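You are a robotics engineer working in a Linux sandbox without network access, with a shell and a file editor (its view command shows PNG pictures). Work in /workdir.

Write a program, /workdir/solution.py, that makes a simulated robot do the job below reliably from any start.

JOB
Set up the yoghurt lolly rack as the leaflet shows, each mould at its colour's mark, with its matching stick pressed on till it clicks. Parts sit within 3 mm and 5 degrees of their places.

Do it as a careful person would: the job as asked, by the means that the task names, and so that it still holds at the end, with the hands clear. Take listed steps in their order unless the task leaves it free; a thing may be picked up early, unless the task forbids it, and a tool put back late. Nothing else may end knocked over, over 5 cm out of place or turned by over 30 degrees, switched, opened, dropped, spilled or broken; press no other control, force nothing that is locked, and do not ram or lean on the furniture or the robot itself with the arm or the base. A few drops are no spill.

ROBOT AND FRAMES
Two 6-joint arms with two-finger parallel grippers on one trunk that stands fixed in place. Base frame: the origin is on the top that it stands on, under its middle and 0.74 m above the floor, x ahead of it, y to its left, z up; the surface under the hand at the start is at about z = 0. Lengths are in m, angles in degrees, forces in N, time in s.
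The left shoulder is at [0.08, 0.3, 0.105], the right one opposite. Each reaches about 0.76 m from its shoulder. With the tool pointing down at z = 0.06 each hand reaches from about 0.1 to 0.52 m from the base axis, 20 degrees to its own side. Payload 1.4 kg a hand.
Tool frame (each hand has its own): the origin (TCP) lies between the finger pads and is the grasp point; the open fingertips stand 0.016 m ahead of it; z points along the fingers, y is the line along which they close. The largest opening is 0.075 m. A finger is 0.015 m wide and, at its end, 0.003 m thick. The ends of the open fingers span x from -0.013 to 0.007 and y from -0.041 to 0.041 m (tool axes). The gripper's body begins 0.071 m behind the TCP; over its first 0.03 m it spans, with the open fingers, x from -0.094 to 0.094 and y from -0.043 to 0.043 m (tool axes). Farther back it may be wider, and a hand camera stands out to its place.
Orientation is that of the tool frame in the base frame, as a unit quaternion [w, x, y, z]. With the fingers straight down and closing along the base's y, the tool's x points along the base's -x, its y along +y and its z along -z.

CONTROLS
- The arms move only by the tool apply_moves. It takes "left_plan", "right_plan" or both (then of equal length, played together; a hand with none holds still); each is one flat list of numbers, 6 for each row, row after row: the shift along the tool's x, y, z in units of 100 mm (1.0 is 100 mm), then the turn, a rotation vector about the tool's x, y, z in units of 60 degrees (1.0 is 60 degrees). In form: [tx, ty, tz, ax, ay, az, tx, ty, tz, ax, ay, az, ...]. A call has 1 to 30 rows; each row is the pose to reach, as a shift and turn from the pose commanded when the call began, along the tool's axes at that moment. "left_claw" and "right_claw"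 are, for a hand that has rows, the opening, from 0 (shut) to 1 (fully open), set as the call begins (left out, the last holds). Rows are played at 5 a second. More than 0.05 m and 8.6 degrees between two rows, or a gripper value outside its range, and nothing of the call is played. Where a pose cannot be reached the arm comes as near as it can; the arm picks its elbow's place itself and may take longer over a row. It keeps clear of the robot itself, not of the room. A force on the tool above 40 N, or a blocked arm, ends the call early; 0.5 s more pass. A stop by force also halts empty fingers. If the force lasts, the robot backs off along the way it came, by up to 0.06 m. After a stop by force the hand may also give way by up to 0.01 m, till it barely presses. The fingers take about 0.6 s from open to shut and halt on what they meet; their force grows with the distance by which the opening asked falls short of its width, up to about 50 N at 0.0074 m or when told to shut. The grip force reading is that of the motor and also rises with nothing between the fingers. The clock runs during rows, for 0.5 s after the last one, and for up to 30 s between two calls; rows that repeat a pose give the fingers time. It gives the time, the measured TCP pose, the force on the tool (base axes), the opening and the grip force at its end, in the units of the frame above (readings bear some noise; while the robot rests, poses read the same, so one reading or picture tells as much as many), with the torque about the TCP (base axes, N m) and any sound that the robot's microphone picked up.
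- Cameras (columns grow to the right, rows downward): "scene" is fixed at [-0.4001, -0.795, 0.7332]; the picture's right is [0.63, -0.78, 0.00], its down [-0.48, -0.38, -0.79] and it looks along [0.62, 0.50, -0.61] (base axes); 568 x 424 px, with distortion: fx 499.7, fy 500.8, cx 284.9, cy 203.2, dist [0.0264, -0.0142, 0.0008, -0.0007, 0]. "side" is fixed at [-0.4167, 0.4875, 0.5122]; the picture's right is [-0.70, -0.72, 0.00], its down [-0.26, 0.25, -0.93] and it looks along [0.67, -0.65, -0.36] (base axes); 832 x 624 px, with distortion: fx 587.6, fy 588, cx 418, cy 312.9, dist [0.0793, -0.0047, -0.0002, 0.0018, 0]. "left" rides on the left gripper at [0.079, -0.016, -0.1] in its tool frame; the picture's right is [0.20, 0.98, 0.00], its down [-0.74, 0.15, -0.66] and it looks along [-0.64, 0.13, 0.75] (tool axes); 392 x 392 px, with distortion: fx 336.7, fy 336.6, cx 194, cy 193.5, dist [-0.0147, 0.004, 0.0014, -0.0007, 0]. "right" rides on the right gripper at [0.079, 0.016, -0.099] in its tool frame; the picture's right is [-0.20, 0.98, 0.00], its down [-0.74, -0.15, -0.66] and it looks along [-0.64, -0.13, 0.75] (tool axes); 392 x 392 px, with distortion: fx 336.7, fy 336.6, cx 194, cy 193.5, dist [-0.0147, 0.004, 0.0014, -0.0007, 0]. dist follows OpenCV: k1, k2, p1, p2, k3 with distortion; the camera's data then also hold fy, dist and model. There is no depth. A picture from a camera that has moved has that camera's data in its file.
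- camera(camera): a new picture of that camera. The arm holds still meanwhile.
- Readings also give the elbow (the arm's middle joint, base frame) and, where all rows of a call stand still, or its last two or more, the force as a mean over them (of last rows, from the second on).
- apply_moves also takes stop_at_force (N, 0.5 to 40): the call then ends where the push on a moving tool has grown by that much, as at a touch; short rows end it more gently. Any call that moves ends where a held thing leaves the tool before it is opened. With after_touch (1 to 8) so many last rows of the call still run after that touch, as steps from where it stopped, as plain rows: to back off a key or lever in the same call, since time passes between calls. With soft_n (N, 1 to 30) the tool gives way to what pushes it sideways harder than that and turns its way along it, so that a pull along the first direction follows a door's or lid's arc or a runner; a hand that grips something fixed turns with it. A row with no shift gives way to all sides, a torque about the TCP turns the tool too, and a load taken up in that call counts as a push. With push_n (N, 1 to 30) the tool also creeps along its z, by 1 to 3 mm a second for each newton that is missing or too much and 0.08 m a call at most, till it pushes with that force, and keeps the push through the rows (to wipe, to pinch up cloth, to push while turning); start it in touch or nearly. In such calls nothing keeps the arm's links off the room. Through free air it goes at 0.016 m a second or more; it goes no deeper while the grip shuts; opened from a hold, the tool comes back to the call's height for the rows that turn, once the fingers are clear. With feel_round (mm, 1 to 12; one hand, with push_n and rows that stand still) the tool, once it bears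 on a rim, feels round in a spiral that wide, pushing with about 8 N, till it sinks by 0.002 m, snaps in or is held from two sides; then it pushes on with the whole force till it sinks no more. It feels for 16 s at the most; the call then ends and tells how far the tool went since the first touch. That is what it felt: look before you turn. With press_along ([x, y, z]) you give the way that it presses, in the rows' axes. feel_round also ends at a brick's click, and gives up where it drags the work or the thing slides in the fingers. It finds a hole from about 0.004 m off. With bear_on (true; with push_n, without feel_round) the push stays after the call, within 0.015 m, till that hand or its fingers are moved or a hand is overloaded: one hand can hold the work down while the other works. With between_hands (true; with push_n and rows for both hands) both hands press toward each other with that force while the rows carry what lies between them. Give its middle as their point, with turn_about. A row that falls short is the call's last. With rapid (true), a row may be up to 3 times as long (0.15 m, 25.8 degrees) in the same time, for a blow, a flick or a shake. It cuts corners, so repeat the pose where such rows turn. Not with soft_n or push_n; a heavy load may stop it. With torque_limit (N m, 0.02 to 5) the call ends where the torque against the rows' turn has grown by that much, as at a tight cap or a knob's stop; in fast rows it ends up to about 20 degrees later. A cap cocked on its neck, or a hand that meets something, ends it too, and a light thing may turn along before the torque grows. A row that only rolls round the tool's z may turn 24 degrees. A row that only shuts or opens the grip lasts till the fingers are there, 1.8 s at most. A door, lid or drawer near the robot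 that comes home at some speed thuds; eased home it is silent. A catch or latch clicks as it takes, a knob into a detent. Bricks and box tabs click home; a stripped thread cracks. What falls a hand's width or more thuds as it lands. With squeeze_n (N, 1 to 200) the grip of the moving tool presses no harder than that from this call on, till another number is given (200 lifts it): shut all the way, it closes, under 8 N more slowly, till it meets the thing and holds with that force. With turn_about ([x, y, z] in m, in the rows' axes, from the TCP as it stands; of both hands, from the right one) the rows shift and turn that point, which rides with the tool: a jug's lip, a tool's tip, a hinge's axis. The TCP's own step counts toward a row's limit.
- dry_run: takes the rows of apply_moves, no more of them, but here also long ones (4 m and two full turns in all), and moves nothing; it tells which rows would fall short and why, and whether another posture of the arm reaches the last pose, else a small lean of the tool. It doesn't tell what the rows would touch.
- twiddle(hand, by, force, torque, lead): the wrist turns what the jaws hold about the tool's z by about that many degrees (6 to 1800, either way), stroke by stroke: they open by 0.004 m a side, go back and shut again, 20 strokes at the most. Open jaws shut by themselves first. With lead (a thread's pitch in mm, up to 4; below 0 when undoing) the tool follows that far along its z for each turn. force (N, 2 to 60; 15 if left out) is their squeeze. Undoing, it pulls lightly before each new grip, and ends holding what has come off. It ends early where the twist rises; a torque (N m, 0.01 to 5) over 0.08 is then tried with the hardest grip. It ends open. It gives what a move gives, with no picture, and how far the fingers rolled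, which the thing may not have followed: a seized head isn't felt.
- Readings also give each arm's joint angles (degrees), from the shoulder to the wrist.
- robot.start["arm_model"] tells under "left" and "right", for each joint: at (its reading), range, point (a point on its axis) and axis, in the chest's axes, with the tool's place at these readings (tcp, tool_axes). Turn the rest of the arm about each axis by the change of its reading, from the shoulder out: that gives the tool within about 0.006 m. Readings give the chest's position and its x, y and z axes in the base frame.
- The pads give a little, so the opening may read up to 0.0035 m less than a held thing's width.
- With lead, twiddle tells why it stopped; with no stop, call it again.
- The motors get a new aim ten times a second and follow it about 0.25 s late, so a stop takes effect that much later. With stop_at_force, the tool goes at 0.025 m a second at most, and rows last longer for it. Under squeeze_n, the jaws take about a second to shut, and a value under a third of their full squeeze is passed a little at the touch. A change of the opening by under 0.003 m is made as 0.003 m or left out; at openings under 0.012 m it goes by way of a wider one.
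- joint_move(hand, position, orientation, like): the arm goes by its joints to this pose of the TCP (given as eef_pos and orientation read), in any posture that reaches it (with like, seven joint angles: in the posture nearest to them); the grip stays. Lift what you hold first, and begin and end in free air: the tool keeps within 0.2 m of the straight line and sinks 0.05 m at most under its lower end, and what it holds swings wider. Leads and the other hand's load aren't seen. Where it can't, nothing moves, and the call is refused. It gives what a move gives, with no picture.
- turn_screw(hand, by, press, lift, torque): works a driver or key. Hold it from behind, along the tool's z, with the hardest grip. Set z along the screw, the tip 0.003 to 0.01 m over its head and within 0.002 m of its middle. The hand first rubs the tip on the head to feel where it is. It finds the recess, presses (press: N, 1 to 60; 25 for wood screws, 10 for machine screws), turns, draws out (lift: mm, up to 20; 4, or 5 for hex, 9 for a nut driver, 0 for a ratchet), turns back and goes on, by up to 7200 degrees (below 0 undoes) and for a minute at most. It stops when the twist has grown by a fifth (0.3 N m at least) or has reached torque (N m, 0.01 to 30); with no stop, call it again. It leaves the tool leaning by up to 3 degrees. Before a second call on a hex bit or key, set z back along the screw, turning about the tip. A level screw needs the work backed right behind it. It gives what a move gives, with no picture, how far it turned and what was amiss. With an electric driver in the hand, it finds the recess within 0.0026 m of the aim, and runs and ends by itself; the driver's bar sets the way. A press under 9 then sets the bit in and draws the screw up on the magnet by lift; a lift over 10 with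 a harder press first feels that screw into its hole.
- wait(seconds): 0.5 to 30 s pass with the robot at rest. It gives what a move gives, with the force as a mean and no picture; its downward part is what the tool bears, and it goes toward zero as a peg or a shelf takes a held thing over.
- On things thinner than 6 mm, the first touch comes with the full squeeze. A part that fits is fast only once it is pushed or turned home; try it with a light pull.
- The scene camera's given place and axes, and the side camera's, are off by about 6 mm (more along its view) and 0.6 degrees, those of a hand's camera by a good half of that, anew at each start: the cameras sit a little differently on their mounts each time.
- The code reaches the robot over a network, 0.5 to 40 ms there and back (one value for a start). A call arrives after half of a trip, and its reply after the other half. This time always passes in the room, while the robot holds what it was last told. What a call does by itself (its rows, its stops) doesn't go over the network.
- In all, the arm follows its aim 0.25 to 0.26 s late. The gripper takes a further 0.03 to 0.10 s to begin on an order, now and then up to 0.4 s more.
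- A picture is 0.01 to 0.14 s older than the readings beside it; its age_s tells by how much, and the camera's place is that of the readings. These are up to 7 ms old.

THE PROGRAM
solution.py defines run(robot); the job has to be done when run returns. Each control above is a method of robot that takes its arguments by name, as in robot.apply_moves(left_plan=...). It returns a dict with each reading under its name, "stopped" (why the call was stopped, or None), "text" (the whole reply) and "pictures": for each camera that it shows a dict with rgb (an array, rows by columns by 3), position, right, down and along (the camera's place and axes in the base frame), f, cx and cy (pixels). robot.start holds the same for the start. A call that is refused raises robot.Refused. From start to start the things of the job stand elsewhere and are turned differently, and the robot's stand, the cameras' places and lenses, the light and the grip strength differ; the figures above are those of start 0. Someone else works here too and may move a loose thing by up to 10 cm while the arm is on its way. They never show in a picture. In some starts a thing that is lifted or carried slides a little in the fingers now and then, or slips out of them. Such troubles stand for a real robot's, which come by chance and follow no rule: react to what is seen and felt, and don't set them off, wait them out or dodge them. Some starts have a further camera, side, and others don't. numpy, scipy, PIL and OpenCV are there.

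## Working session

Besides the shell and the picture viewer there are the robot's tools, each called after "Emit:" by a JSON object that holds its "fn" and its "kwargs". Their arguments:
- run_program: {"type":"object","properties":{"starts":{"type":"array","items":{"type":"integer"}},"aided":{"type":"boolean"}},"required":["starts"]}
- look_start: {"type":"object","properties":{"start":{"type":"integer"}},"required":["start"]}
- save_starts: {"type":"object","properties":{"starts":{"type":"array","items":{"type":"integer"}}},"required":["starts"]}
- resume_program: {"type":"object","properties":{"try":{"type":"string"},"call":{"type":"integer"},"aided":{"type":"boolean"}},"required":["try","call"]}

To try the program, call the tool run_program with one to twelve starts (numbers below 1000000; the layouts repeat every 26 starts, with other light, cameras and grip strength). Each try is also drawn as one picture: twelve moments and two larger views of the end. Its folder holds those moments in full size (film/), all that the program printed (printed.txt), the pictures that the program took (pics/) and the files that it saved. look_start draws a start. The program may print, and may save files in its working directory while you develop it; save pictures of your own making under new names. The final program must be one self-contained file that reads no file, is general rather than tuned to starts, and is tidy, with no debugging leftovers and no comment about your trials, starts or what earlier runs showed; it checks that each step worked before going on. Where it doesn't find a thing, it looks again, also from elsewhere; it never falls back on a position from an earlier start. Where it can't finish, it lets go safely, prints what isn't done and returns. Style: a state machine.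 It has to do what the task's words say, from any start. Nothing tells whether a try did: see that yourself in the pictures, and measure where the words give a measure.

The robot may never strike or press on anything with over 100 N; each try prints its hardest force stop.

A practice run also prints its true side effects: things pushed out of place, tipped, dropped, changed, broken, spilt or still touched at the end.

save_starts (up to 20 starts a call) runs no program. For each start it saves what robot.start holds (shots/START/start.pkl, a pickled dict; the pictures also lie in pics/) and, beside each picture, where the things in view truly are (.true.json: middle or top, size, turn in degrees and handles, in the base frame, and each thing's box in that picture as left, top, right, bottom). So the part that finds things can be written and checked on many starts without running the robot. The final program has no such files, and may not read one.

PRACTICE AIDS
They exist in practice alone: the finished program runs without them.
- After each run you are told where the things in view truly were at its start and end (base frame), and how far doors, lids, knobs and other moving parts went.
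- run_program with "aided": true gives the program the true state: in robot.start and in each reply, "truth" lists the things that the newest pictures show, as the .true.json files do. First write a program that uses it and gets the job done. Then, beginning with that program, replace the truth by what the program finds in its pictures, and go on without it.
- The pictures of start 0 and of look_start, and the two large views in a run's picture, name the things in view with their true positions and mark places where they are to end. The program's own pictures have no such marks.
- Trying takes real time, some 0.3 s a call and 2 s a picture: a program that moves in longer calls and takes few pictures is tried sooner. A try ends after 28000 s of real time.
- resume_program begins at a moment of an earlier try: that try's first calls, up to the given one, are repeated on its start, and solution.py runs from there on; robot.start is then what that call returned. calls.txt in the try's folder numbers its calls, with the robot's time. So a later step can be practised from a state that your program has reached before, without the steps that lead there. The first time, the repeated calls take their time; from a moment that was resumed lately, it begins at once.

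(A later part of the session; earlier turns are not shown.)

```bash
cd /workdir && ls && wc -l src/* && cat src/70_job.py
```

```text
b.sh
build.py
dev
feas.sh
pics
runs
shots
solution.py
src
src_010
src_014
src_016
src_018
src_pre19
start0
tmp
tr.sh
   137 src/10_geometry.py
   103 src/20_parts.py
   199 src/25_arm.py
   342 src/30_vision.py
   325 src/40_world.py
   311 src/45_search.py
   173 src/50_paths.py
   248 src/55_grasps.py
   170 src/60_motion.py
   448 src/70_job.py
  2456 total


# --------------------------------------------------------------------------
# The job.
# --------------------------------------------------------------------------

SQUEEZE = {"plate": 30, "mould": 20, "stick": 200}  # N
GENTLE_SQUEEZE, TOUCH, HARDEST_PUSH = 10, 10, 30  # N
YIELDING = 0.35 * MM  # by how much a stick is let go sideways at each step, for each newton
MOST_STRAIN = 10 * DEG  # by which a joint is told to press on
EMPTY = 1.5 * MM  # jaws that shut further than this hold nothing
LAST_STRETCH = {"plate": 24 * MM, "mould": 16 * MM, "stick": 30 * MM}  # above the seat
SEATED = 3.5 * MM  # a part that stays higher than this stands on an edge
ON_RIM = 9 * MM  # a stick that is lower than this may touch the rim of its mould
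LOOSENING = 5.5 * MM  # so far a stick may be lifted, for its mould then stays in the pocket
CATCHING = 26 * MM  # a stick that is deeper in its mould than this would lift the mould with it
FREE_HEIGHT = {"plate": 0.075, "mould": 0.066, "stick": 0.153}  # above this, a part is out of the rack
LANDMARKS = {"plate": [(-0.17, 0.008), (0, 0.008), (0.17, 0.008)], "mould": [(0, MOULD_HEIGHT)],
             "base": [(-0.15, 0.014), (0, 0.014), (0.15, 0.014)], "stick": [(0, 0.02)]}  # x, z
# How far a part may seem to be off its place: sideways and upward at its landmarks, and by its turn.
LEEWAY = {"plate": (3.5 * MM, SEATED, 2 * DEG), "mould": (10 * MM, SEATED, 7 * DEG), "stick": (12 * MM, 7 * MM, 8 * DEG)}
TRIES_IN_A_ROW, MOST_TRIES, MOST_SETBACKS, MOST_TROUBLES = 3, 12, 6, 50

# Where to feel for a seat, in turn. A mould is tilted about the slot that it has passed.
SLOT = shift(z=40 * MM)
AROUND = [(0, 0), (0, 1), (0, -1), (1, 0), (-1, 0)]
NUDGES = {
    "plate": [shift(2 * MM * x, 2 * MM * y) for x, y in AROUND] + [turn(Z, 0.6 * DEG), turn(Z, -0.6 * DEG)],
    "mould": [SLOT @ turn(X, 2.2 * DEG * y) @ turn(Y, 3 * DEG * x) @ inverse(SLOT) for x, y in AROUND],
    "stick": [shift(1.5 * MM * x, 1.5 * MM * y) for x, y in AROUND],
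}


class Job:
    """A state machine: each state does one step, checks it, and returns the next state."""

    def __init__(self, robot):
        self.robot, self.world = robot, World(robot.start)
        self.driver = Driver(robot, self.world)
        self.steps = ([self.world.plate], self.world.moulds, self.world.sticks)  # the leaflet's order
        self.parts = [thing for step in self.steps for thing in step]
        self.tries = dict.fromkeys(self.parts, 0)
        self.failures = {thing: [] for thing in self.parts}  # the arms and grasps that did not do
        self.thing = self.arm = self.grasp = None  # the part in work, and how it is taken
        self.origin = None  # where it was taken from
        self.support = self.seat = None  # on what it goes next (None: the room), and where on that
        self.nudges, self.setbacks = [], 0

    def run(self):
        state, troubles = self.survey, 0
        while state:
            try:
                state = state()
            except (Trouble, self.robot.Refused) as trouble:
                print(f"{state.__name__}: {trouble}")
                troubles += 1
                if troubles > MOST_TROUBLES:
                    self.tries, self.setbacks = dict.fromkeys(self.parts, MOST_TRIES), MOST_SETBACKS
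                state = self.recover if troubles < MOST_TROUBLES + 6 else self.report

    # Where the parts are.

    def in_place(self, thing):
        if thing.missing:
            return False
        goal, marks = self.world.nearest_goal(thing), [(x, 0, z) for x, z in LANDMARKS[thing.kind]]
        offsets = apply(thing.pose, marks) - apply(goal, marks)
        off = np.hypot(*offsets.T[:2]).max(), np.abs(offsets[:, Z]).max(), difference(goal, thing.pose)[1]
        return np.all(np.less(off, LEEWAY[thing.kind]))

    def caught(self):
        """Whether the part in work is a stick that stands deep in its mould."""
        thing, mould = self.thing, self.world.support_of(self.thing)
        if thing.kind != "stick" or not mould.fitted:
            return False
        offset = to_twist(inverse(self.world.nearest_goal(thing)) @ thing.pose)
        return thing.clicked or np.all(np.abs(offset) < spread(18, (12, 12, CATCHING / MM)))

    def urgency(self, thing):
        """The part in work goes on for a while; then lying parts, which need more room in the rack."""
        return self.tries[thing] // TRIES_IN_A_ROW, thing is not self.thing, thing.missing or thing.pose[Z, Z] > 0.9

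    def plan(self):
        thing = self.thing
        planner = Planner(self.world, thing, self.failures[thing])
        if thing.kind == "stick" and not self.world.support_of(thing).fitted:
            cost, *move = planner.plan_stopover()
        elif thing.kind == "plate" and self.setbacks > 2:
            cost, *move = planner.plan([self.origin])
        else:
            cost, *move = planner.plan(self.world.goals(thing), self.setbacks)
        print("plan", round(cost, 1), move[0].side, (move[1]["pose"][:3, 3] / MM).round(), move[1]["pose"][:3, 2].round(1), round(move[1]["width"] / MM), "skew", round(difference(shift(), move[1]["skew"])[1] / DEG), move[2] is None or move[2][:3, 3].round(2))  # DEV
        if not np.isfinite(cost):
            self.tries[thing] += TRIES_IN_A_ROW - 1
            raise Trouble(f"no way to move the {thing.name}")
        return move

    def aim_at(self, target):
        final = any(difference(goal, target)[0] < 3 * MM for goal in self.world.goals(self.thing))
        self.support = self.world.support_of(self.thing) if final else None
        self.seat = inverse(self.support.pose) @ target if final else target
        self.nudges = list(NUDGES[self.thing.kind])

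    def target(self, view):
        """Where the part goes next, as this view shows it."""
        return self.support.seen_in(view) @ self.seat if self.support else self.seat

    def tool_for(self, pose, above=0.0):
        return shift(z=above) @ pose @ inverse(self.thing.grip)

    # Looking.

    def look(self):
        """Takes a picture with the working hand, and follows up whatever has moved."""
        thing, arm = self.thing, self.arm
        if arm.held and arm.gap < EMPTY:
            raise Trouble(f"the {thing.name} has slipped out of the hand")
        view = self.driver.look(arm)
        finder = Finder(self.world, [view])
        if arm.held and thing.colour and not thing.shown_in(view):
            finder.in_hand(thing)
            print("in hand search", thing.name, thing.shown_in(view))  # DEV
        if arm.held and thing.lost:
            raise Trouble(f"the {thing.name} does not show in the hand")
        for colour in () if self.world.other(arm).offering else COLOURS:
            finder.small(colour)
        return view

    def height(self):
        """Takes a picture, and tells how far the held part's higher end is above its seat."""
        offset = inverse(self.target(self.look())) @ self.thing.pose
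        print(self.thing.name, "down", (to_twist(offset) / spread(1, 1)).round(1))  # DEV
        return max(apply(offset, (x, 0, 0))[Z] for x, _ in LANDMARKS[self.thing.kind])

    def examine(self, things, arms, most=1):
        """Looks at these things till all of them have been in view; returns the views."""
        points = np.array([apply(thing.pose, (x, 0, z)) for thing in things for x, z in LANDMARKS[thing.kind]])
        needs, views = np.ones(len(points)), []
        while len(views) < most and needs.max() > 0.5:
            view, shown = self.driver.look_at(arms, points, needs, but=things)
            needs *= 1 - shown
            views.append(view)
        return views

    def search(self, things, least, most):
        """Looks round until all these things are found: first where they were, or where their colour shows."""
        world, views = self.world, []
        spots = grid(shift(), (-0.15, 0.85), (-0.95, 0.95), 0.05)
        points = np.c_[spots, np.full(len(spots), 0.03)][world.within_reach(spots, 0.75)]
        needs, hints, used = np.ones(len(points)), [thing.pose[:3, 3] for thing in things if thing.place], []
        for count in range(most):
            for hint in hints:
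                if all(np.linalg.norm(hint - other) > 0.06 for other in used):
                    needs += 100 * np.exp(-np.sum((points - hint)[:, :2] ** 2, 1) / 0.07 ** 2)
                    used.append(hint)
            arms = [world.arms[count % 2]] if count < least else [arm for arm in world.arms if not arm.held]
            view, shown = self.driver.look_at(arms, points, needs * world.promise(points))
            needs *= 1 - 0.85 * shown
            views.append(view)
            if count >= max(least / 2 - 1, 1):
                finder = Finder(world, views)
                finder.everything(thorough=len(things) == 1 or count > 2 * least)
                hints = [patch.view.on_level(patch.centre, 0.03) for thing in things
                         if thing.missing and thing.colour and world.leaflet.place
                         for patch in finder.patches(thing.colour)[:2]]
            if count + 1 >= least and not any(thing.missing for thing in things):
                return True
        return False

    def find(self, thing):
        if thing.missing and not self.search([thing], 0, 14):
            self.tries[self.thing] += TRIES_IN_A_ROW - 1
            raise Trouble(f"the {thing.name} is not to be found")

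    def check_base(self):
        base = self.world.base
        self.find(base)
        views = self.examine([base], [arm for arm in self.world.arms if not arm.held] + [self.arm] * bool(self.arm), 3)
        Finder(self.world, views).recount()
        if not any(map(base.shown_in, views)):
            base.misses = SURELY_GONE
            self.find(base)

    # States.

    def survey(self):
        world = self.world
        for arm in world.arms:
            self.driver.look(arm)
        for arm in world.arms:
            self.driver.follow(arm, [arm.q, HOME])
        self.search(world.things, 10, 30)
        return self.choose

    def choose(self):
        """Picks the next part."""
        world = self.world
        if not all(thing.place for thing in (world.plate, world.base, world.leaflet)):
            return self.finish
        for step in self.steps:
            waiting = [thing for thing in step if not thing.fitted and self.tries[thing] < MOST_TRIES
                       and (thing is world.plate or world.support_of(thing).fitted)]
            if waiting:
                self.thing, self.setbacks = min(waiting, key=self.urgency), 0
                self.tries[self.thing] += 1
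                return self.locate
        return self.inspect

    def locate(self):
        """Makes sure that the part's place is known, and picks an arm and a grasp."""
        thing = self.thing
        if thing is self.world.plate:
            self.check_base()
        self.find(thing)
        if (thing.kind != "stick" or thing.clicked) and self.in_place(thing):
            thing.fitted = True
            return self.choose
        arm, grasp, _ = self.plan()
        if self.arm not in (None, arm):
            self.driver.park(self.arm)
        self.arm, self.grasp = arm, grasp
        return self.reach

    def reach(self):
        """Brings the open hand before the part, and makes sure that the part is still there."""
        thing, arm, driver = self.thing, self.arm, self.driver
        pose, before = thing.pose, self.grasp["pose"] @ self.grasp["skew"] @ shift(z=-APPROACH)

        def check():
            self.look()
            if thing.lost or np.any(np.greater(difference(pose, thing.pose), (15 * MM, 12 * DEG))):
                raise Trouble(f"the {thing.name} is not where it was")

        driver.grip(arm, self.grasp["width"] + OPEN_BY)
        driver.go(arm, driver.space(arm, alone=True).hover(pose @ before, 0.07))
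        check()
        driver.go(arm, arm.angles(thing.pose @ before, 3)[0])
        check()
        return self.take

    def take(self):
        """Grips the part, and lifts it or has the other hand let go of it."""
        thing, arm, driver, grasp = self.thing, self.arm, self.driver, self.grasp
        giver, askew = self.world.other(arm), difference(grasp["skew"], shift())[1] > 5 * DEG
        pose = thing.seen_in(driver.latest[arm])
        if giver.offering and not thing.shown_in(driver.latest[arm]):
            raise Trouble(f"the {thing.name} does not show in the other hand")
        tool = pose @ grasp["pose"] @ grasp["skew"]
        driver.settle(arm, tool @ shift(z=-APPROACH / 2), 1.2 * MM)
        driver.slide(arm, tool, stop_at_force=TOUCH)
        if difference(arm.pose(), tool)[0] > 6 * MM:
            raise Trouble(f"the hand met something on its way to the {thing.name}")
        driver.grip(arm, 0, GENTLE_SQUEEZE if askew else SQUEEZE[thing.kind])
        print(thing.name, "taken", (to_twist(inverse(arm.pose()) @ tool) / spread(1, 1)).round(1), "gap", round(arm.gap / MM, 1), thing.shown_in(driver.latest[arm]))  # DEV
        if not max(grasp["width"] - 5 * MM, EMPTY) < arm.gap < grasp["width"] + (12 if askew else 4) * MM:
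            thing.misses = SURELY_GONE
            raise Trouble(f"the jaws missed the {thing.name}")
        caught, driver.clicked = self.caught(), False
        miss = to_twist(inverse(arm.pose()) @ pose @ grasp["pose"]) * [0, 1, 0, 1, 0, 1]
        self.world.take(thing, arm, grasp, from_twist(miss) @ inverse(grasp["pose"]))
        if giver.offering:
            giver.offering = None
            driver.withdraw(giver, giver.gap + OPEN_BY)
            driver.park(giver)
            return self.carry
        self.origin = pose
        if caught:
            return self.loosen
        if driver.slide(arm, shift(z=lift_of(thing, pose)) @ arm.pose())["stopped"]:
            raise Trouble(f"the {thing.name} did not come up")
        if askew:
            driver.grip(arm, 0, SQUEEZE[thing.kind])
        driver.rise(arm)
        return self.carry

    def carry(self):
        """Brings the part over the place where it is to go next, or holds it out for the other hand."""
        thing, arm, driver, world = self.thing, self.arm, self.driver, self.world
        grip = thing.grip  # DEV
        view = self.look()
        print("first look", (to_twist(thing.grip @ inverse(grip)) / spread(1, 1)).round(1), thing.fit and (thing.fit.count, round(thing.fit.share, 2)))  # DEV
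        self.find(world.support_of(thing))
        taker, grasp, target = self.plan()
        if taker is not arm:
            driver.go(arm, arm.angles(self.tool_for(target), 3)[0])
            world.hold_out(thing, self.look())
            self.arm, self.grasp = taker, grasp
            return self.reach
        self.aim_at(target)
        lift = lift_of(thing, target)
        if self.support is world.base:  # the plate hides the base from straight above
            driver.go(arm, driver.space(arm, alone=True).aside(self.tool_for(target, lift + 0.03)))
            if not world.base.shown_in(self.look()) or self.setbacks:
                self.check_base()
        driver.go(arm, driver.space(arm, alone=True).hover(self.tool_for(self.target(view), lift), 0.05))
        driver.go(arm, arm.angles(self.tool_for(self.target(self.look()), lift), 3)[0])
        return self.align

    def align(self):
        """Lines the part up, and lowers it to just above its seat."""
        thing, support = self.thing, self.support
        target = self.target(self.look())
        if support and support is not self.world.base and support.misses >= 2:
            support.misses = SURELY_GONE
            raise Trouble(f"the {support.name} is not at its place")
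        if support and support.kind == "mould" and not self.in_place(support):
            support.fitted = False
            raise Trouble(f"the {support.name} does not sit right")
        lift, last = lift_of(thing, target), LAST_STRETCH[thing.kind]
        self.driver.settle(self.arm, self.tool_for(target, lift))
        if lift > last:
            self.driver.slide(self.arm, self.tool_for(target, last), stop_at_force=TOUCH)
        return self.lower

    def lower(self):
        """Sets the part down; if it stands on an edge, tries a little to the side."""
        thing, arm, driver = self.thing, self.arm, self.driver
        target = self.target(self.look()) @ self.nudges.pop(0)
        above = min(LAST_STRETCH[thing.kind], lift_of(thing, target))
        if np.any(np.greater(difference(thing.pose, shift(z=above) @ target), (15 * MM, 12 * DEG))):
            raise Trouble(f"the {thing.name} did not go in")
        driver.settle(arm, self.tool_for(target, above), 0.5 * MM)
        if self.support and thing.kind == "stick":
            return self.press
        # Each of these short steps makes up for the joints' friction in the one before.
        for height in (0.85 * above, 0.7 * above, 0.55 * above, -1 * MM)[0 if self.support else -1:]:
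            if driver.slide(arm, self.tool_for(target, height), 4 * MM, stop_at_force=TOUCH)["stopped"]:
                break
        return self.ease if self.support and self.height() > SEATED else self.release

    def ease(self):
        """Lifts a part off the edge that it stands on, for another try."""
        if not self.nudges and self.thing.kind == "plate":
            raise Trouble("the plate does not go onto its posts")
        if not self.nudges:
            return self.release
        self.driver.slide(self.arm, shift(z=7 * MM) @ self.arm.pose())
        return self.lower

    def loosen(self):
        """Raises and straightens a stick that stands in its mould, a little elsewhere at each try."""
        thing, arm = self.thing, self.arm
        self.aim_at(self.world.nearest_goal(thing))
        target = self.target(self.look()) @ self.nudges[(self.tries[thing] - 1) // 2 % len(self.nudges)]
        above = (thing.pose - target)[Z, 3]
        self.driver.slide(arm, shift(z=np.clip(ON_RIM - above, 0, LOOSENING)) @ arm.pose())
        self.driver.settle(arm, self.tool_for(target, (thing.pose - target)[Z, 3]), 0.5 * MM)
        self.seat = self.seat @ inverse(self.target(self.driver.latest[arm])) @ target
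        return self.press

    def press(self):
        """Pushes the stick down step by step till it clicks, and lets the mould guide it."""
        thing, arm, driver = self.thing, self.arm, self.driver
        tool, arm.strain = self.tool_for(self.target(driver.latest[arm])), np.zeros(6)
        hardest, aside = TOUCH if thing.clicked else HARDEST_PUSH, np.zeros(2)
        for _ in range(30):
            above = (arm.pose() - tool)[Z, 3]
            print("press", (to_twist(inverse(tool) @ arm.pose()) / spread(1, 1)).round(1), "above", round(above / MM, 1), arm.force, (arm.strain / DEG).round(1), (aside / MM).round(1), driver.clicked)  # DEV
            if driver.clicked or arm.force[Z] > hardest or np.abs(arm.strain).max() > MOST_STRAIN or above < -6 * MM:
                break
            if above < ON_RIM and arm.force[Z] > 3:
                aside = np.clip(aside + YIELDING * arm.force[:2], -3.5 * MM, 3.5 * MM)
            reply = driver.slide(arm, shift(*aside, above - np.clip(above / 3, 2.5 * MM, 8 * MM)) @ tool)
            if reply["stopped"]:
                arm.strain = np.zeros(6)
            if reply["stopped"] or "out of reach" in reply["text"]:
                break
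        driver.relax(arm)
        self.seat = self.seat @ shift(z=0 if driver.clicked else max(above, 0))
        return self.release

    def release(self):
        """Lets go, draws back, and looks where the part has come to rest."""
        thing, arm, driver = self.thing, self.arm, self.driver
        pose = self.support.pose @ self.seat if self.support else self.seat
        pressed = thing.kind == "stick" and self.support
        driver.grip(arm, arm.gap + RELEASE_BY)
        thing.clicked |= bool(pressed and driver.clicked)
        self.world.let_go(thing, pose, PUSHED if pressed and not thing.clicked else JUST_PUT)
        thing.fitted = thing.clicked
        driver.slide(arm, arm.pose() @ shift(z=-APPROACH))
        self.look()
        driver.rise(arm)
        self.look()
        if not thing.fit and not thing.shown_in(self.examine([thing], [arm])[0]) and not thing.fitted:
            thing.misses = SURELY_GONE
        thing.clicked |= bool(pressed and driver.clicked)
        thing.fitted = (thing.kind != "stick" or thing.clicked) and self.in_place(thing)
        if self.support and not thing.fitted:
            self.failures[thing].append((arm, self.grasp["pose"]))
        print(thing.name, "rests", (to_twist(inverse(pose) @ thing.pose) / spread(1, 1)).round(1), thing.clicked, thing.fitted, thing.lost)  # DEV
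        return self.choose

    def recover(self):
        """Gets the hand clear. A part that is still held is carried anew or, at last, set down."""
        thing, arm, driver, world = self.thing, self.arm, self.driver, self.world
        if not arm:
            return self.choose
        self.setbacks += 1
        self.failures[thing].append((arm, self.grasp["pose"]))
        giver = world.other(arm)
        if giver.offering:
            world.take(thing, giver, *giver.offering)
            self.arm, self.grasp = giver, thing.grasp
            driver.withdraw(arm, arm.gap + OPEN_BY)
            driver.park(arm)
            arm = giver
        if arm.held:
            driver.grip(arm, 0, SQUEEZE[thing.kind])
            if arm.gap > EMPTY and self.setbacks < MOST_SETBACKS:
                if self.caught():
                    return self.loosen
                driver.slide(arm, shift(z=np.clip(FREE_HEIGHT[thing.kind] - thing.pose[Z, 3], 0, 0.07)) @ arm.pose())
                driver.rise(arm)
                return self.carry
            if arm.gap > EMPTY:
                driver.slide(arm, shift(z=-thing.pose[Z, 3]) @ arm.pose(), stop_at_force=TOUCH)
            world.let_go(thing, thing.pose)
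            thing.misses = SURELY_GONE
        if driver.space(arm).lowest(arm.q[None])[0] < TALLEST_PART + 0.03:
            driver.withdraw(arm, max(arm.gap, self.grasp["width"] + OPEN_BY))
        driver.rise(arm)
        return self.choose

    def inspect(self):
        """Looks the rack over; what is not as it should be is done again."""
        world = self.world
        outer = [thing for thing in world.moulds + world.sticks if thing.fitted and not world.buried(thing)]
        if outer:
            self.examine(outer, world.arms, 3)
        wrong = [thing for thing in outer if not self.in_place(thing)]
        print("inspect", [t.name for t in wrong], [(round(difference(world.nearest_goal(t), t.pose)[0] / MM, 1), t.misses) for t in outer])  # DEV
        for thing in wrong:
            thing.fitted = False
        return self.choose if wrong else self.finish

    def finish(self):
        for arm in self.world.arms:
            self.driver.park(arm)
        return self.report

    def report(self):
        undone = [thing.name for thing in self.parts if not thing.fitted]
        print("Not done: " + ", ".join(undone) if undone else "The rack is set up.")


def run(robot):
    Job(robot).run()
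```

```bash
cd /workdir && cat src/55_grasps.py src/60_motion.py
```

```text
# --------------------------------------------------------------------------
# Grasps, and plans that bring a part to its goal: straight there, or with a
# new grasp after a stopover on the table or in the other hand.
# --------------------------------------------------------------------------

APPROACH = 30 * MM  # the straight way in to a grasp, and out of it
OPEN_BY, RELEASE_BY = 14 * MM, 7 * MM
STOPOVER_COST, HANDOVER_COST = 3.0, 3.0
SKEWS = [0] + [6] * 3 + [12] * 8 + [18] * 24  # degrees, for the rounds of a search for a pick
INSERTION = {"plate": 24 * MM, "mould": 59 * MM, "stick": 61 * MM}
STOPOVERS = {"mould": [rest for rest, _, _ in RESTS["mould"][:2]], "stick": [rest for rest, _, _ in RESTS["stick"][1:3]]}
ACROSS, ALONG, UPRIGHT = shift(), turn(Z, np.pi / 2), turn(X, np.pi / 2)  # how the jaws close

# The tool's pose in a part's axes, the width between the pads, a cost, whether the grasp
# is fit to put the part into the rack, and how askew the jaws come at it for want of room.
GRASP = np.dtype([("pose", float, (4, 4)), ("width", float), ("cost", float), ("exact", bool),
                  ("skew", float, (4, 4))])


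def grasps(point, jaws, width, depths, cost, exact=False, leans=None):
    """Grasps at a point, which lies so deep behind the fingertips, at many leans."""
    leans = leans or (range(-120, 121, 6) if exact else range(-180, 180, 8))
    return np.array([
        (shift(*np.multiply(point, MM)) @ jaws @ turn(Z, flip) @ turn(Y, np.pi + lean * DEG)
         @ shift(z=(depth - 16) * MM), width * MM, cost + (depths[0] - depth) / 20, exact, shift())
        for depth in depths for flip in (0, np.pi) for lean in leans], GRASP)


GRASPS = {
    "plate": np.concatenate([grasps((x, 0, 4), ACROSS, 58, [11], abs(x) / 25, True, range(-40, 41, 8))
                             for x in (0, -20, 20, -40, 40)]),
    "mould": np.concatenate([
        grasps((0, 0, 70), ACROSS, 26, [13], 0, True), grasps((0, 0, 76), ACROSS, 27, [9], 0.3, True),
        grasps((0, 0, 70), ALONG, 47, [13], 0, True), grasps((0, 0, 76), ALONG, 48, [9], 0.3, True),
        grasps((0, 0, 45), ALONG, 43, [9], 0.7), grasps((0, 0, 45), ACROSS, 24, [13], 0.7),
        grasps((0, 0, 18), ALONG, 40, [7], 0.7), grasps((0, 0, 18), ACROSS, 21, [13], 0.7)]),
    "stick": np.concatenate([
        grasps((0, 0, 24), ACROSS, 8, [13], 0, True), grasps((0, 0, 29), ACROSS, 8, [7], 0.4, True),
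        grasps((0, 0, 24), ALONG, 21, [13], 0, True), grasps((0, 0, 28), ALONG, 21, [10, 6], 0.3, True),
        grasps((0, 0, 34), ACROSS, 8, [6], 1.2, True), grasps((0, 0, 34), ALONG, 21, [6], 1.2, True),
        grasps((0, 0, 1.8), ALONG, 55.6, [10, 5], 1), grasps((0, 0, -32), ACROSS, 3.4, [13], 0.2),
        grasps((0, 0, -24), ALONG, 12, [9, 5], 0.8), grasps((0, 0, -42), ALONG, 12, [8], 1.2),
        *[grasps((x, 0, -1.4), UPRIGHT, 10, [3], 2) for x in (-18, 18)]]),
}


def meeting_poses(count=2500):
    """Poses in the air between the arms, turned every way."""
    random = np.random.default_rng(0)
    spots = random.uniform((0.22, -0.12, 0.19), (0.38, 0.12, 0.3), (count, 3))
    yaw, roll = random.uniform(-np.pi, np.pi, (2, count))
    return shift(*spots.T) @ turn(Z, yaw) @ turn(X, np.arccos(random.uniform(-1, 1, count))) @ turn(Z, roll)


MEETINGS = meeting_poses()


def load_of(thing, grip):
    balls = BALLS[thing.kind]
    return np.c_[apply(grip, balls[:, :3]), balls[:, 3]]


def lift_of(thing, pose):
    """How far a part has to rise straight up before it is free."""
    return INSERTION[thing.kind] if pose[Z, Z] > 0.7 else 12 * MM


def crowding(first, second):
    """What it costs for two hands to be this near each other, for each pair of their poses."""
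    a, b = (apply(poses, ROUGH_HAND[:, :3]).reshape(-1, 3).astype(np.float32) for poses in (first, second))
    apart = np.sqrt(np.abs((a ** 2).sum(1)[:, None] + (b ** 2).sum(1) - 2 * a @ b.T))
    apart = apart.reshape(len(first), len(ROUGH_HAND), len(second), len(ROUGH_HAND))
    radii = ROUGH_HAND[:, 3].astype(np.float32)
    room = ((apart - radii[:, None, None]).min(1) - radii).min(2)
    return np.where(room > 2 * MM, 3 * ramp(room, 18 * MM, 2 * MM), np.inf)


def cheapest(options):
    return min(options, key=lambda option: option[0].min())


class Planner:
    """Plans for one part. Costs are arrays with a row for each arm and a column for each grasp."""

    def __init__(self, world, thing, failures=()):
        self.world, self.thing, self.grasps = world, thing, GRASPS[thing.kind].copy()
        if thing.holder:
            self.grasps = np.append(self.grasps, thing.grasp)
            self.grasps["pose"][-1] = inverse(thing.grip)
        self.none = np.full((len(world.arms), len(self.grasps)), np.inf)
        self.random = np.random.default_rng(len(failures))
        self.fees = np.tile(self.grasps["cost"], (len(world.arms), 1))
        for arm, pose in failures:  # grasps like one that has failed give way to others
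            likeness = (self.grasps["pose"][:, :3, :3] * pose[:3, :3]).sum((1, 2))
            self.fees[world.arms.index(arm)] += 1.2 * ramp(likeness, 1 + 2 * np.cos(15 * DEG), 3)

    def costs(self, pose, rise, opening, before, skews=shift(), more=()):
        """Adds what each grasp costs for the part at this pose; infinite where it cannot be done."""
        costs, poses = self.none.copy(), pose @ self.grasps["pose"] @ skews
        for arm, row, earlier in zip(self.world.arms, costs, before):
            chosen = np.flatnonzero(np.isfinite(earlier) & arm.angles(poses, 0)[1])
            tools = poses[chosen]
            tools = np.stack([tools, tools @ shift(z=-APPROACH / 2), tools @ shift(z=-APPROACH),
                              shift(z=rise / 2) @ tools, shift(z=rise) @ tools], 1)
            q, possible = arm.angles(tools, 1)
            possible = possible.all(1) & (np.abs(q - q[:, :1]).max((1, 2)) < 1)
            widths = self.grasps["width"][chosen]
            for width in np.unique(widths[possible]):
                these = possible & (widths == width)
                entering = Space(self.world, arm, min(width + opening, OPEN), but=[self.thing],
                                 more=[*self.thing.boxes(pose), *more], alone=True)
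                rising = Space(self.world, arm, width, but=[self.thing], alone=True)
                room = np.minimum(entering.clearance(q[these, :3].reshape(-1, 6)).reshape(-1, 3).min(1),
                                  rising.clearance(q[these, 3:].reshape(-1, 6)).reshape(-1, 2).min(1))
                fold = beside_upper_arm(arm.chain(q[these], LINKS), HAND_EXTREMES).min(1)
                row[chosen[these]] = (np.where(room > 1 * MM, 2 * ramp(room, 3.5 * MM, 1 * MM), np.inf)
                                      + 1.5 * ramp(slack(q[these]).min(1), 8 * DEG, 0)
                                      + 6 * ramp(fold, 76 * MM, 52 * MM))
        return costs + before

    def picks(self, pose, before, skews=shift()):
        return self.costs(pose, lift_of(self.thing, pose), OPEN_BY, before, skews)

    def obstructed(self, goal):
        """Whether a stray part lies where this one has to go in."""
        balls = np.vstack([load_of(self.thing, shift(z=height) @ goal) for height in (0, 0.03, 0.06)])
        strays = [other for other in self.world.moulds + self.world.sticks
                  if other is not self.thing and not other.missing and not other.fitted]
        return any((Boxes(stray.boxes()).distances(balls[:, :3]) < balls[:, 3] - 3 * MM).any() for stray in strays)

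    def placings(self, goal):
        if self.obstructed(goal):
            return self.none
        leans = np.arccos(np.clip(-self.grasps["pose"][:, Z, Z], -1, 1))
        downward = -(self.grasps["pose"] @ self.world.arms[0].mount)[:, Z, Z]  # of the camera's view
        costs = (leans / (50 * DEG)) ** 2 + 1.5 * ramp(downward, 0.5, 0.05)
        before = np.where(self.grasps["exact"], costs, self.none)
        return self.costs(goal, INSERTION[self.thing.kind], RELEASE_BY, before)

    def passes(self, onward):
        """What it should cost to go on from each grasp, if the other hand takes the part over."""
        costs, poses = self.none.copy(), self.grasps["pose"]
        for row, later in zip(costs, (onward + self.fees)[::-1] if self.thing.colour else ()):
            chosen = np.flatnonzero(later < later.min() + 2.5)
            chosen = chosen[::len(chosen) // 120 + 1]
            row[:] = (crowding(poses, poses[chosen]) + later[chosen]).min(1, initial=np.inf)
        return costs + HANDOVER_COST

    def starts(self):
        """The grasps in which the part can leave where it is."""
        best = self.none.copy()
        if self.thing.holder:
            best[self.world.arms.index(self.thing.holder), -1] = 0
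        for degrees in SKEWS:
            if best.min() < 1 + degrees / 4:
                break
            angles = self.random.normal(size=(2, len(self.grasps))) * degrees * DEG
            skews = turn(X, angles[0]) @ turn(Z, angles[1])
            costs = self.picks(self.thing.pose, self.fees + np.hypot(*angles) / (6 * DEG), skews)
            better = costs.min(0) < best.min(0)
            best[:, better], self.grasps["skew"][better] = costs[:, better], skews[better]
        return best

    def bounds(self, poses, costs):
        """A quick lower bound on the cost of using any of the grasps at each of the poses."""
        best = np.full(len(poses), np.inf)
        heights = apply(poses[0] @ self.grasps["pose"], HAND_EXTREMES[:, :3])[..., 2] - HAND_EXTREMES[:, 3]
        for arm, row in zip(self.world.arms, np.where(heights.min(1) > 2 * MM, costs, np.inf)):
            chosen = np.argsort(row)[:min(np.isfinite(row).sum(), 40)]
            _, possible = arm.angles(shift(z=0.02) @ poses[:, None] @ self.grasps["pose"][chosen], 0)
            best = np.minimum(best, np.where(possible, row[chosen], np.inf).min(1, initial=np.inf))
        return best

    def free_spots(self, rest):
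        """Poses in which the part could rest on the table, and how cramped it is there."""
        world = self.world
        spots = grid(world.leaflet.pose, (-0.6, 0.6), (-0.5, 0.1), 0.035)
        spots = spots[(spots[:, 0] > 0.08) & world.within_reach(spots, 0.52)]
        room = Boxes(world.boxes([self.thing])).distances(np.c_[spots, np.full(len(spots), 0.01)]).min(0)
        least = 0.055 if rest[Z, Z] > 0.9 else 0.07
        spots, room = spots[room > least], room[room > least]
        angles = np.arange(0, 360, 20) * DEG
        poses = flat(spots[:, :1], spots[:, 1:], angles) @ rest
        return poses.reshape(-1, 4, 4), np.repeat(ramp(room, least + 0.05, least), len(angles))

    def stopovers(self, starts, onward, goal):
        """Options to set the part down on the table, and to take it anew."""
        onward, options = onward + self.fees, []
        limit = onward.min() + 4 * STOPOVER_COST
        for rest, flip in itertools.product(STOPOVERS[self.thing.kind], (shift(), HALF_TURN)):
            poses, cramped = self.free_spots(rest @ flip)
            detours = cramped + np.linalg.norm(poses[:, :3, 3] - goal[:3, 3], axis=1) + STOPOVER_COST
            bounds = self.bounds(poses, starts) + detours + np.minimum(self.bounds(poses, onward), limit)
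            for index in np.argsort(bounds + 2 * self.random.random(len(poses)))[:30]:
                costs = self.picks(poses[index], starts) if np.isfinite(bounds[index]) else self.none
                if np.isfinite(costs).any():
                    later = min(self.picks(poses[index], onward).min(), limit)
                    options.append((costs + detours[index] + later, poses[index]))
            if options:
                break
        return options

    def handovers(self, onward):
        """Options for the other hand to take the held part."""
        thing, giver = self.thing, self.thing.holder
        q, _ = giver.angles(MEETINGS @ inverse(thing.grip))
        chosen = np.flatnonzero(slack(q) > 10 * DEG)
        space = Space(self.world, giver, giver.gap, load_of(thing, thing.grip), alone=True)
        chosen = chosen[space.clearance(q[chosen]) > 25 * MM]
        before = onward + self.fees + HANDOVER_COST + crowding(self.grasps["pose"][-1:], self.grasps["pose"])
        before[self.world.arms.index(giver)] = np.inf
        before[before > before.min() + 2.5] = np.inf
        efforts = travel(q[chosen], giver.q) + self.random.random(len(chosen))
        order = chosen[np.argsort(self.bounds(MEETINGS[chosen], before) + efforts)[:60]] if len(chosen) else ()
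        options = ((self.costs(MEETINGS[at], 0, OPEN_BY, before, more=giver.boxes(q[at])), MEETINGS[at])
                   for at in order)
        return itertools.islice((option for option in options if np.isfinite(option[0]).any()), 6)

    def plan_stopover(self):
        """Like `plan`, for a part that is only to be set down somewhere."""
        options = self.stopovers(self.starts(), np.zeros(self.none.shape), self.thing.pose)
        return self.first_move(options or [(self.none, None)])

    def first_move(self, options):
        costs, pose = cheapest(options)
        arm, grasp = np.unravel_index(costs.argmin(), costs.shape)
        return costs.min(), self.world.arms[arm], self.grasps[grasp], pose

    def plan(self, goals, setbacks=0):
        """The next move of the cheapest plan: its cost, the arm, the grasp and where the part goes.

        The more setbacks there have been, the sooner the part is set down for a new grasp.
        """
        starts, placings = self.starts(), [self.placings(goal) for goal in goals]
        options = [(starts + costs, goal) for costs, goal in zip(placings, goals)]
        finals = np.min(placings, 0)
        passes = self.passes(finals)
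        passes = np.minimum(passes, self.passes(passes))
        if not self.thing.holder:
            options.append((starts + passes, None))
        elif (starts + passes).min() < (starts + finals).min():
            options += self.handovers(np.minimum(finals, passes))
        options = [(costs + setbacks ** 2, pose) for costs, pose in options]
        if self.thing.colour and cheapest(options)[0].min() > starts.min() + STOPOVER_COST + 1.5:
            options += self.stopovers(starts, np.minimum(finals, passes), goals[0])
        return self.first_move(options)


# --------------------------------------------------------------------------
# Moving the arms and taking pictures.
# --------------------------------------------------------------------------

ROW_SHIFT, ROW_TURN, MOST_ROWS = 0.04, 7 * DEG, 30
ARMS_APART = 0.08


class Trouble(Exception):
    """A step did not go as planned."""


class NoWay(Trouble):
    """There is no clear path to a posture."""


class Driver:
    def __init__(self, robot, world):
        self.robot, self.world = robot, world
        self.outlooks = {arm: Outlooks(world, arm) for arm in world.arms}
        self.latest = {}  # each arm's newest view
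        self.clicked = False  # a push fit has been heard to snap

    def play(self, arm, poses, **options):
        """Plays rows that lead through these poses, given as the motors would read them."""
        rows = [to_twist(inverse(arm.reading) @ pose) for pose in poses]
        plan = [float(number) for row in rows for number in np.r_[row[3:] * 10, row[:3] / (60 * DEG)]]
        reply = self.robot.apply_moves(**{arm.side + "_plan": plan}, **options)
        arm.read(reply)
        return self.listen(reply)

    def listen(self, reply):
        self.clicked |= any(sound in str(reply.get("heard")) for sound in ("snap", "click"))
        return reply

    def grip(self, arm, gap, squeeze=200):
        return self.play(arm, [arm.reading] * 2, squeeze_n=squeeze,
                         **{arm.side + "_claw": float(min(gap / OPEN, 1))})

    def follow(self, arm, route, pace=1.0):
        """Moves through these postures, easing in and out of each."""
        poses = []
        for a, b in zip(route, route[1:]):
            fine = arm.ideal_pose(np.linspace(a, b, 25))
            lengths = np.r_[0, np.cumsum([max(np.divide(difference(*pair), (ROW_SHIFT, ROW_TURN))) + 1e-9
                                          for pair in zip(fine, fine[1:])])]
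            steps = np.r_[0.5, np.ones(int(lengths[-1] / pace)), 0.5]
            shares = np.interp(np.cumsum(steps) / steps.sum(), lengths / lengths[-1], np.linspace(0, 1, 25))
            poses += list(arm.ideal_pose(a + shares[:, None] * (b - a)))
        poses.append(poses[-1])
        for first in range(0, len(poses), MOST_ROWS):
            if first:
                arm.reading = poses[first - 1]
            reply = self.play(arm, poses[first:first + MOST_ROWS])
            if reply["stopped"] or "leant on" in reply["text"]:
                raise Trouble(f"the {arm.side} arm was stopped: {reply['stopped'] or 'it met something'}")

    def space(self, arm, **options):
        load = load_of(arm.held, arm.held.grip) if arm.held else None
        return Space(self.world, arm, arm.gap, load, **options)

    def go(self, arm, q):
        """Goes to a posture by a clear path, for which the other arm may have to make way."""
        other = self.world.other(arm)
        if travel(arm.q, q) < 2 * MM:
            return
        route = self.space(arm, alone=True).path(arm.q, q)
        if route and not other.offering and not self.make_way(other, postures_along(route, 0.05)):
            space = self.space(arm)
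            route = space.path(arm.q, q) if space.clearance(q[None])[0] > -10 * MM else None
        if not route:
            raise NoWay(f"no way for the {arm.side} arm")
        self.follow(arm, route, 0.7 if arm.held else 1.0)
        if np.any(np.greater(difference(arm.pose(), arm.pose(q)), (0.05, 20 * DEG))):
            raise Trouble(f"the {arm.side} arm fell short")

    def make_way(self, arm, route):
        """Takes an arm out of the other's route; returns whether it is then well clear."""
        other, space = self.world.other(arm), self.space(arm)
        postures = np.vstack([arm.q, PARKED[space.clearance(PARKED) > MARGIN]])
        apart = arm.distances(postures, other, route)
        for index in np.argsort(0.02 * travel(postures, arm.q) - np.minimum(apart, ARMS_APART))[:5]:
            if index == 0:
                break
            way = space.path(arm.q, postures[index])
            if way:
                self.follow(arm, way)
                return apart[index] > ARMS_APART / 2
        return apart[0] > ARMS_APART / 2

    def park(self, arm):
        """Draws an arm in and turns it a little away from the other."""
        postures = PARKED[self.space(arm).clearance(PARKED) > MARGIN]
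        aim = np.r_[np.sign(arm.foot[1, 3]) * 25 * DEG, HOME[1:]]
        self.go(arm, postures[travel(postures, aim).argmin()] if len(postures) else HOME)

    def rise(self, arm):
        """Gains some room above the parts."""
        space = self.space(arm)
        lacking = TALLEST_PART + 0.09 - space.lowest(arm.q[None])[0]
        if lacking > 0.02:
            self.follow(arm, [arm.q, space.hover(arm.pose(), min(lacking, 0.09))], 0.7)

    def withdraw(self, arm, gap):
        """Opens the hand, and draws it back from what was between the fingers."""
        self.grip(arm, gap)
        self.slide(arm, arm.pose() @ shift(z=-APPROACH))

    def slide(self, arm, pose, step=8 * MM, **options):
        """Moves the tool straight to a pose near by."""
        here = arm.pose()
        distance, angle = difference(here, pose)
        count = min(int(max(distance / step, angle / (3 * DEG))) + 1, MOST_ROWS - 1)
        q, _ = arm.angles(np.array([between(here, pose, share) for share in np.arange(count + 1) / count]), 3)
        q = np.vstack([q[1:], q[-1]]) + arm.q - q[0]
        reply = self.play(arm, arm.ideal_pose(q), **options)
        arm.strain = arm.strain + q[-1] - arm.q
        return reply

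    def relax(self, arm):
        """Takes back the strain, so that the hand rests on what it has pressed."""
        self.play(arm, arm.ideal_pose(arm.q - np.outer([0.25, 0.5, 0.75, 1, 1], arm.strain)))

    def settle(self, arm, pose, tolerance=0.7 * MM):
        """Slides to a pose in free air, and corrects for the joints' friction."""
        for _ in range(4):
            distance, angle = difference(arm.pose(), pose)
            if distance < tolerance and angle < tolerance / 0.12:
                break
            if self.slide(arm, pose)["stopped"]:
                raise Trouble(f"the {arm.side} hand met something")

    def look(self, arm):
        """Takes a picture, and fits all known things that it should show."""
        world = self.world
        view = world.add_view(self.listen(self.robot.camera(camera=arm.side))["pictures"][arm.side], arm)
        arm.q, arm.reading = view.q, arm.ideal_pose(view.q)
        self.latest[arm] = view
        world.update(view)
        return view

    def shown(self, view, camera, points, blockers):
        """How well a camera in this pose shows each of the points; a hidden one counts for little."""
        quality = Outlooks.quality(view, camera[None], points)[0]
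        return quality * np.where(Boxes(blockers).hide(camera[:3, 3], points), 0.2, 1)

    def look_at(self, arms, points, needs, but=()):
        """Takes the picture that shows the needed points best; returns it and how well it does."""
        room, options = self.world.boxes(but), []
        wanted = np.argsort(-needs * (1 + np.random.default_rng(0).random(len(needs))))[:160]
        for arm in arms:
            q = self.outlooks[arm].free if self.world.leaflet.place else self.outlooks[arm].fenced
            cameras = arm.pose(q) @ arm.mount
            effort = 1 + 0.7 * travel(q, arm.q)
            gains = Outlooks.quality(self.latest[arm], cameras, points[wanted]) @ needs[wanted] / effort
            order, space = np.argsort(-gains)[:1500], self.space(arm, alone=True)
            order = order[(space.clearance(q[order]) > 15 * MM) & (space.lowest(q[order]) > TALLEST_PART + 0.02)]
            blockers = room + self.world.other(arm).boxes()
            options += [(self.shown(self.latest[arm], cameras[index], points, blockers) @ needs / effort[index],
                         arm, q[index]) for index in order[:30]]
        for _, arm, q in best_of(options, 8):
            try:
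                self.go(arm, q)
            except NoWay:
                continue
            view = self.look(arm)
            return view, self.shown(view, view.pose, points, room + view.arm_boxes)
        raise Trouble("no posture to look from")
```

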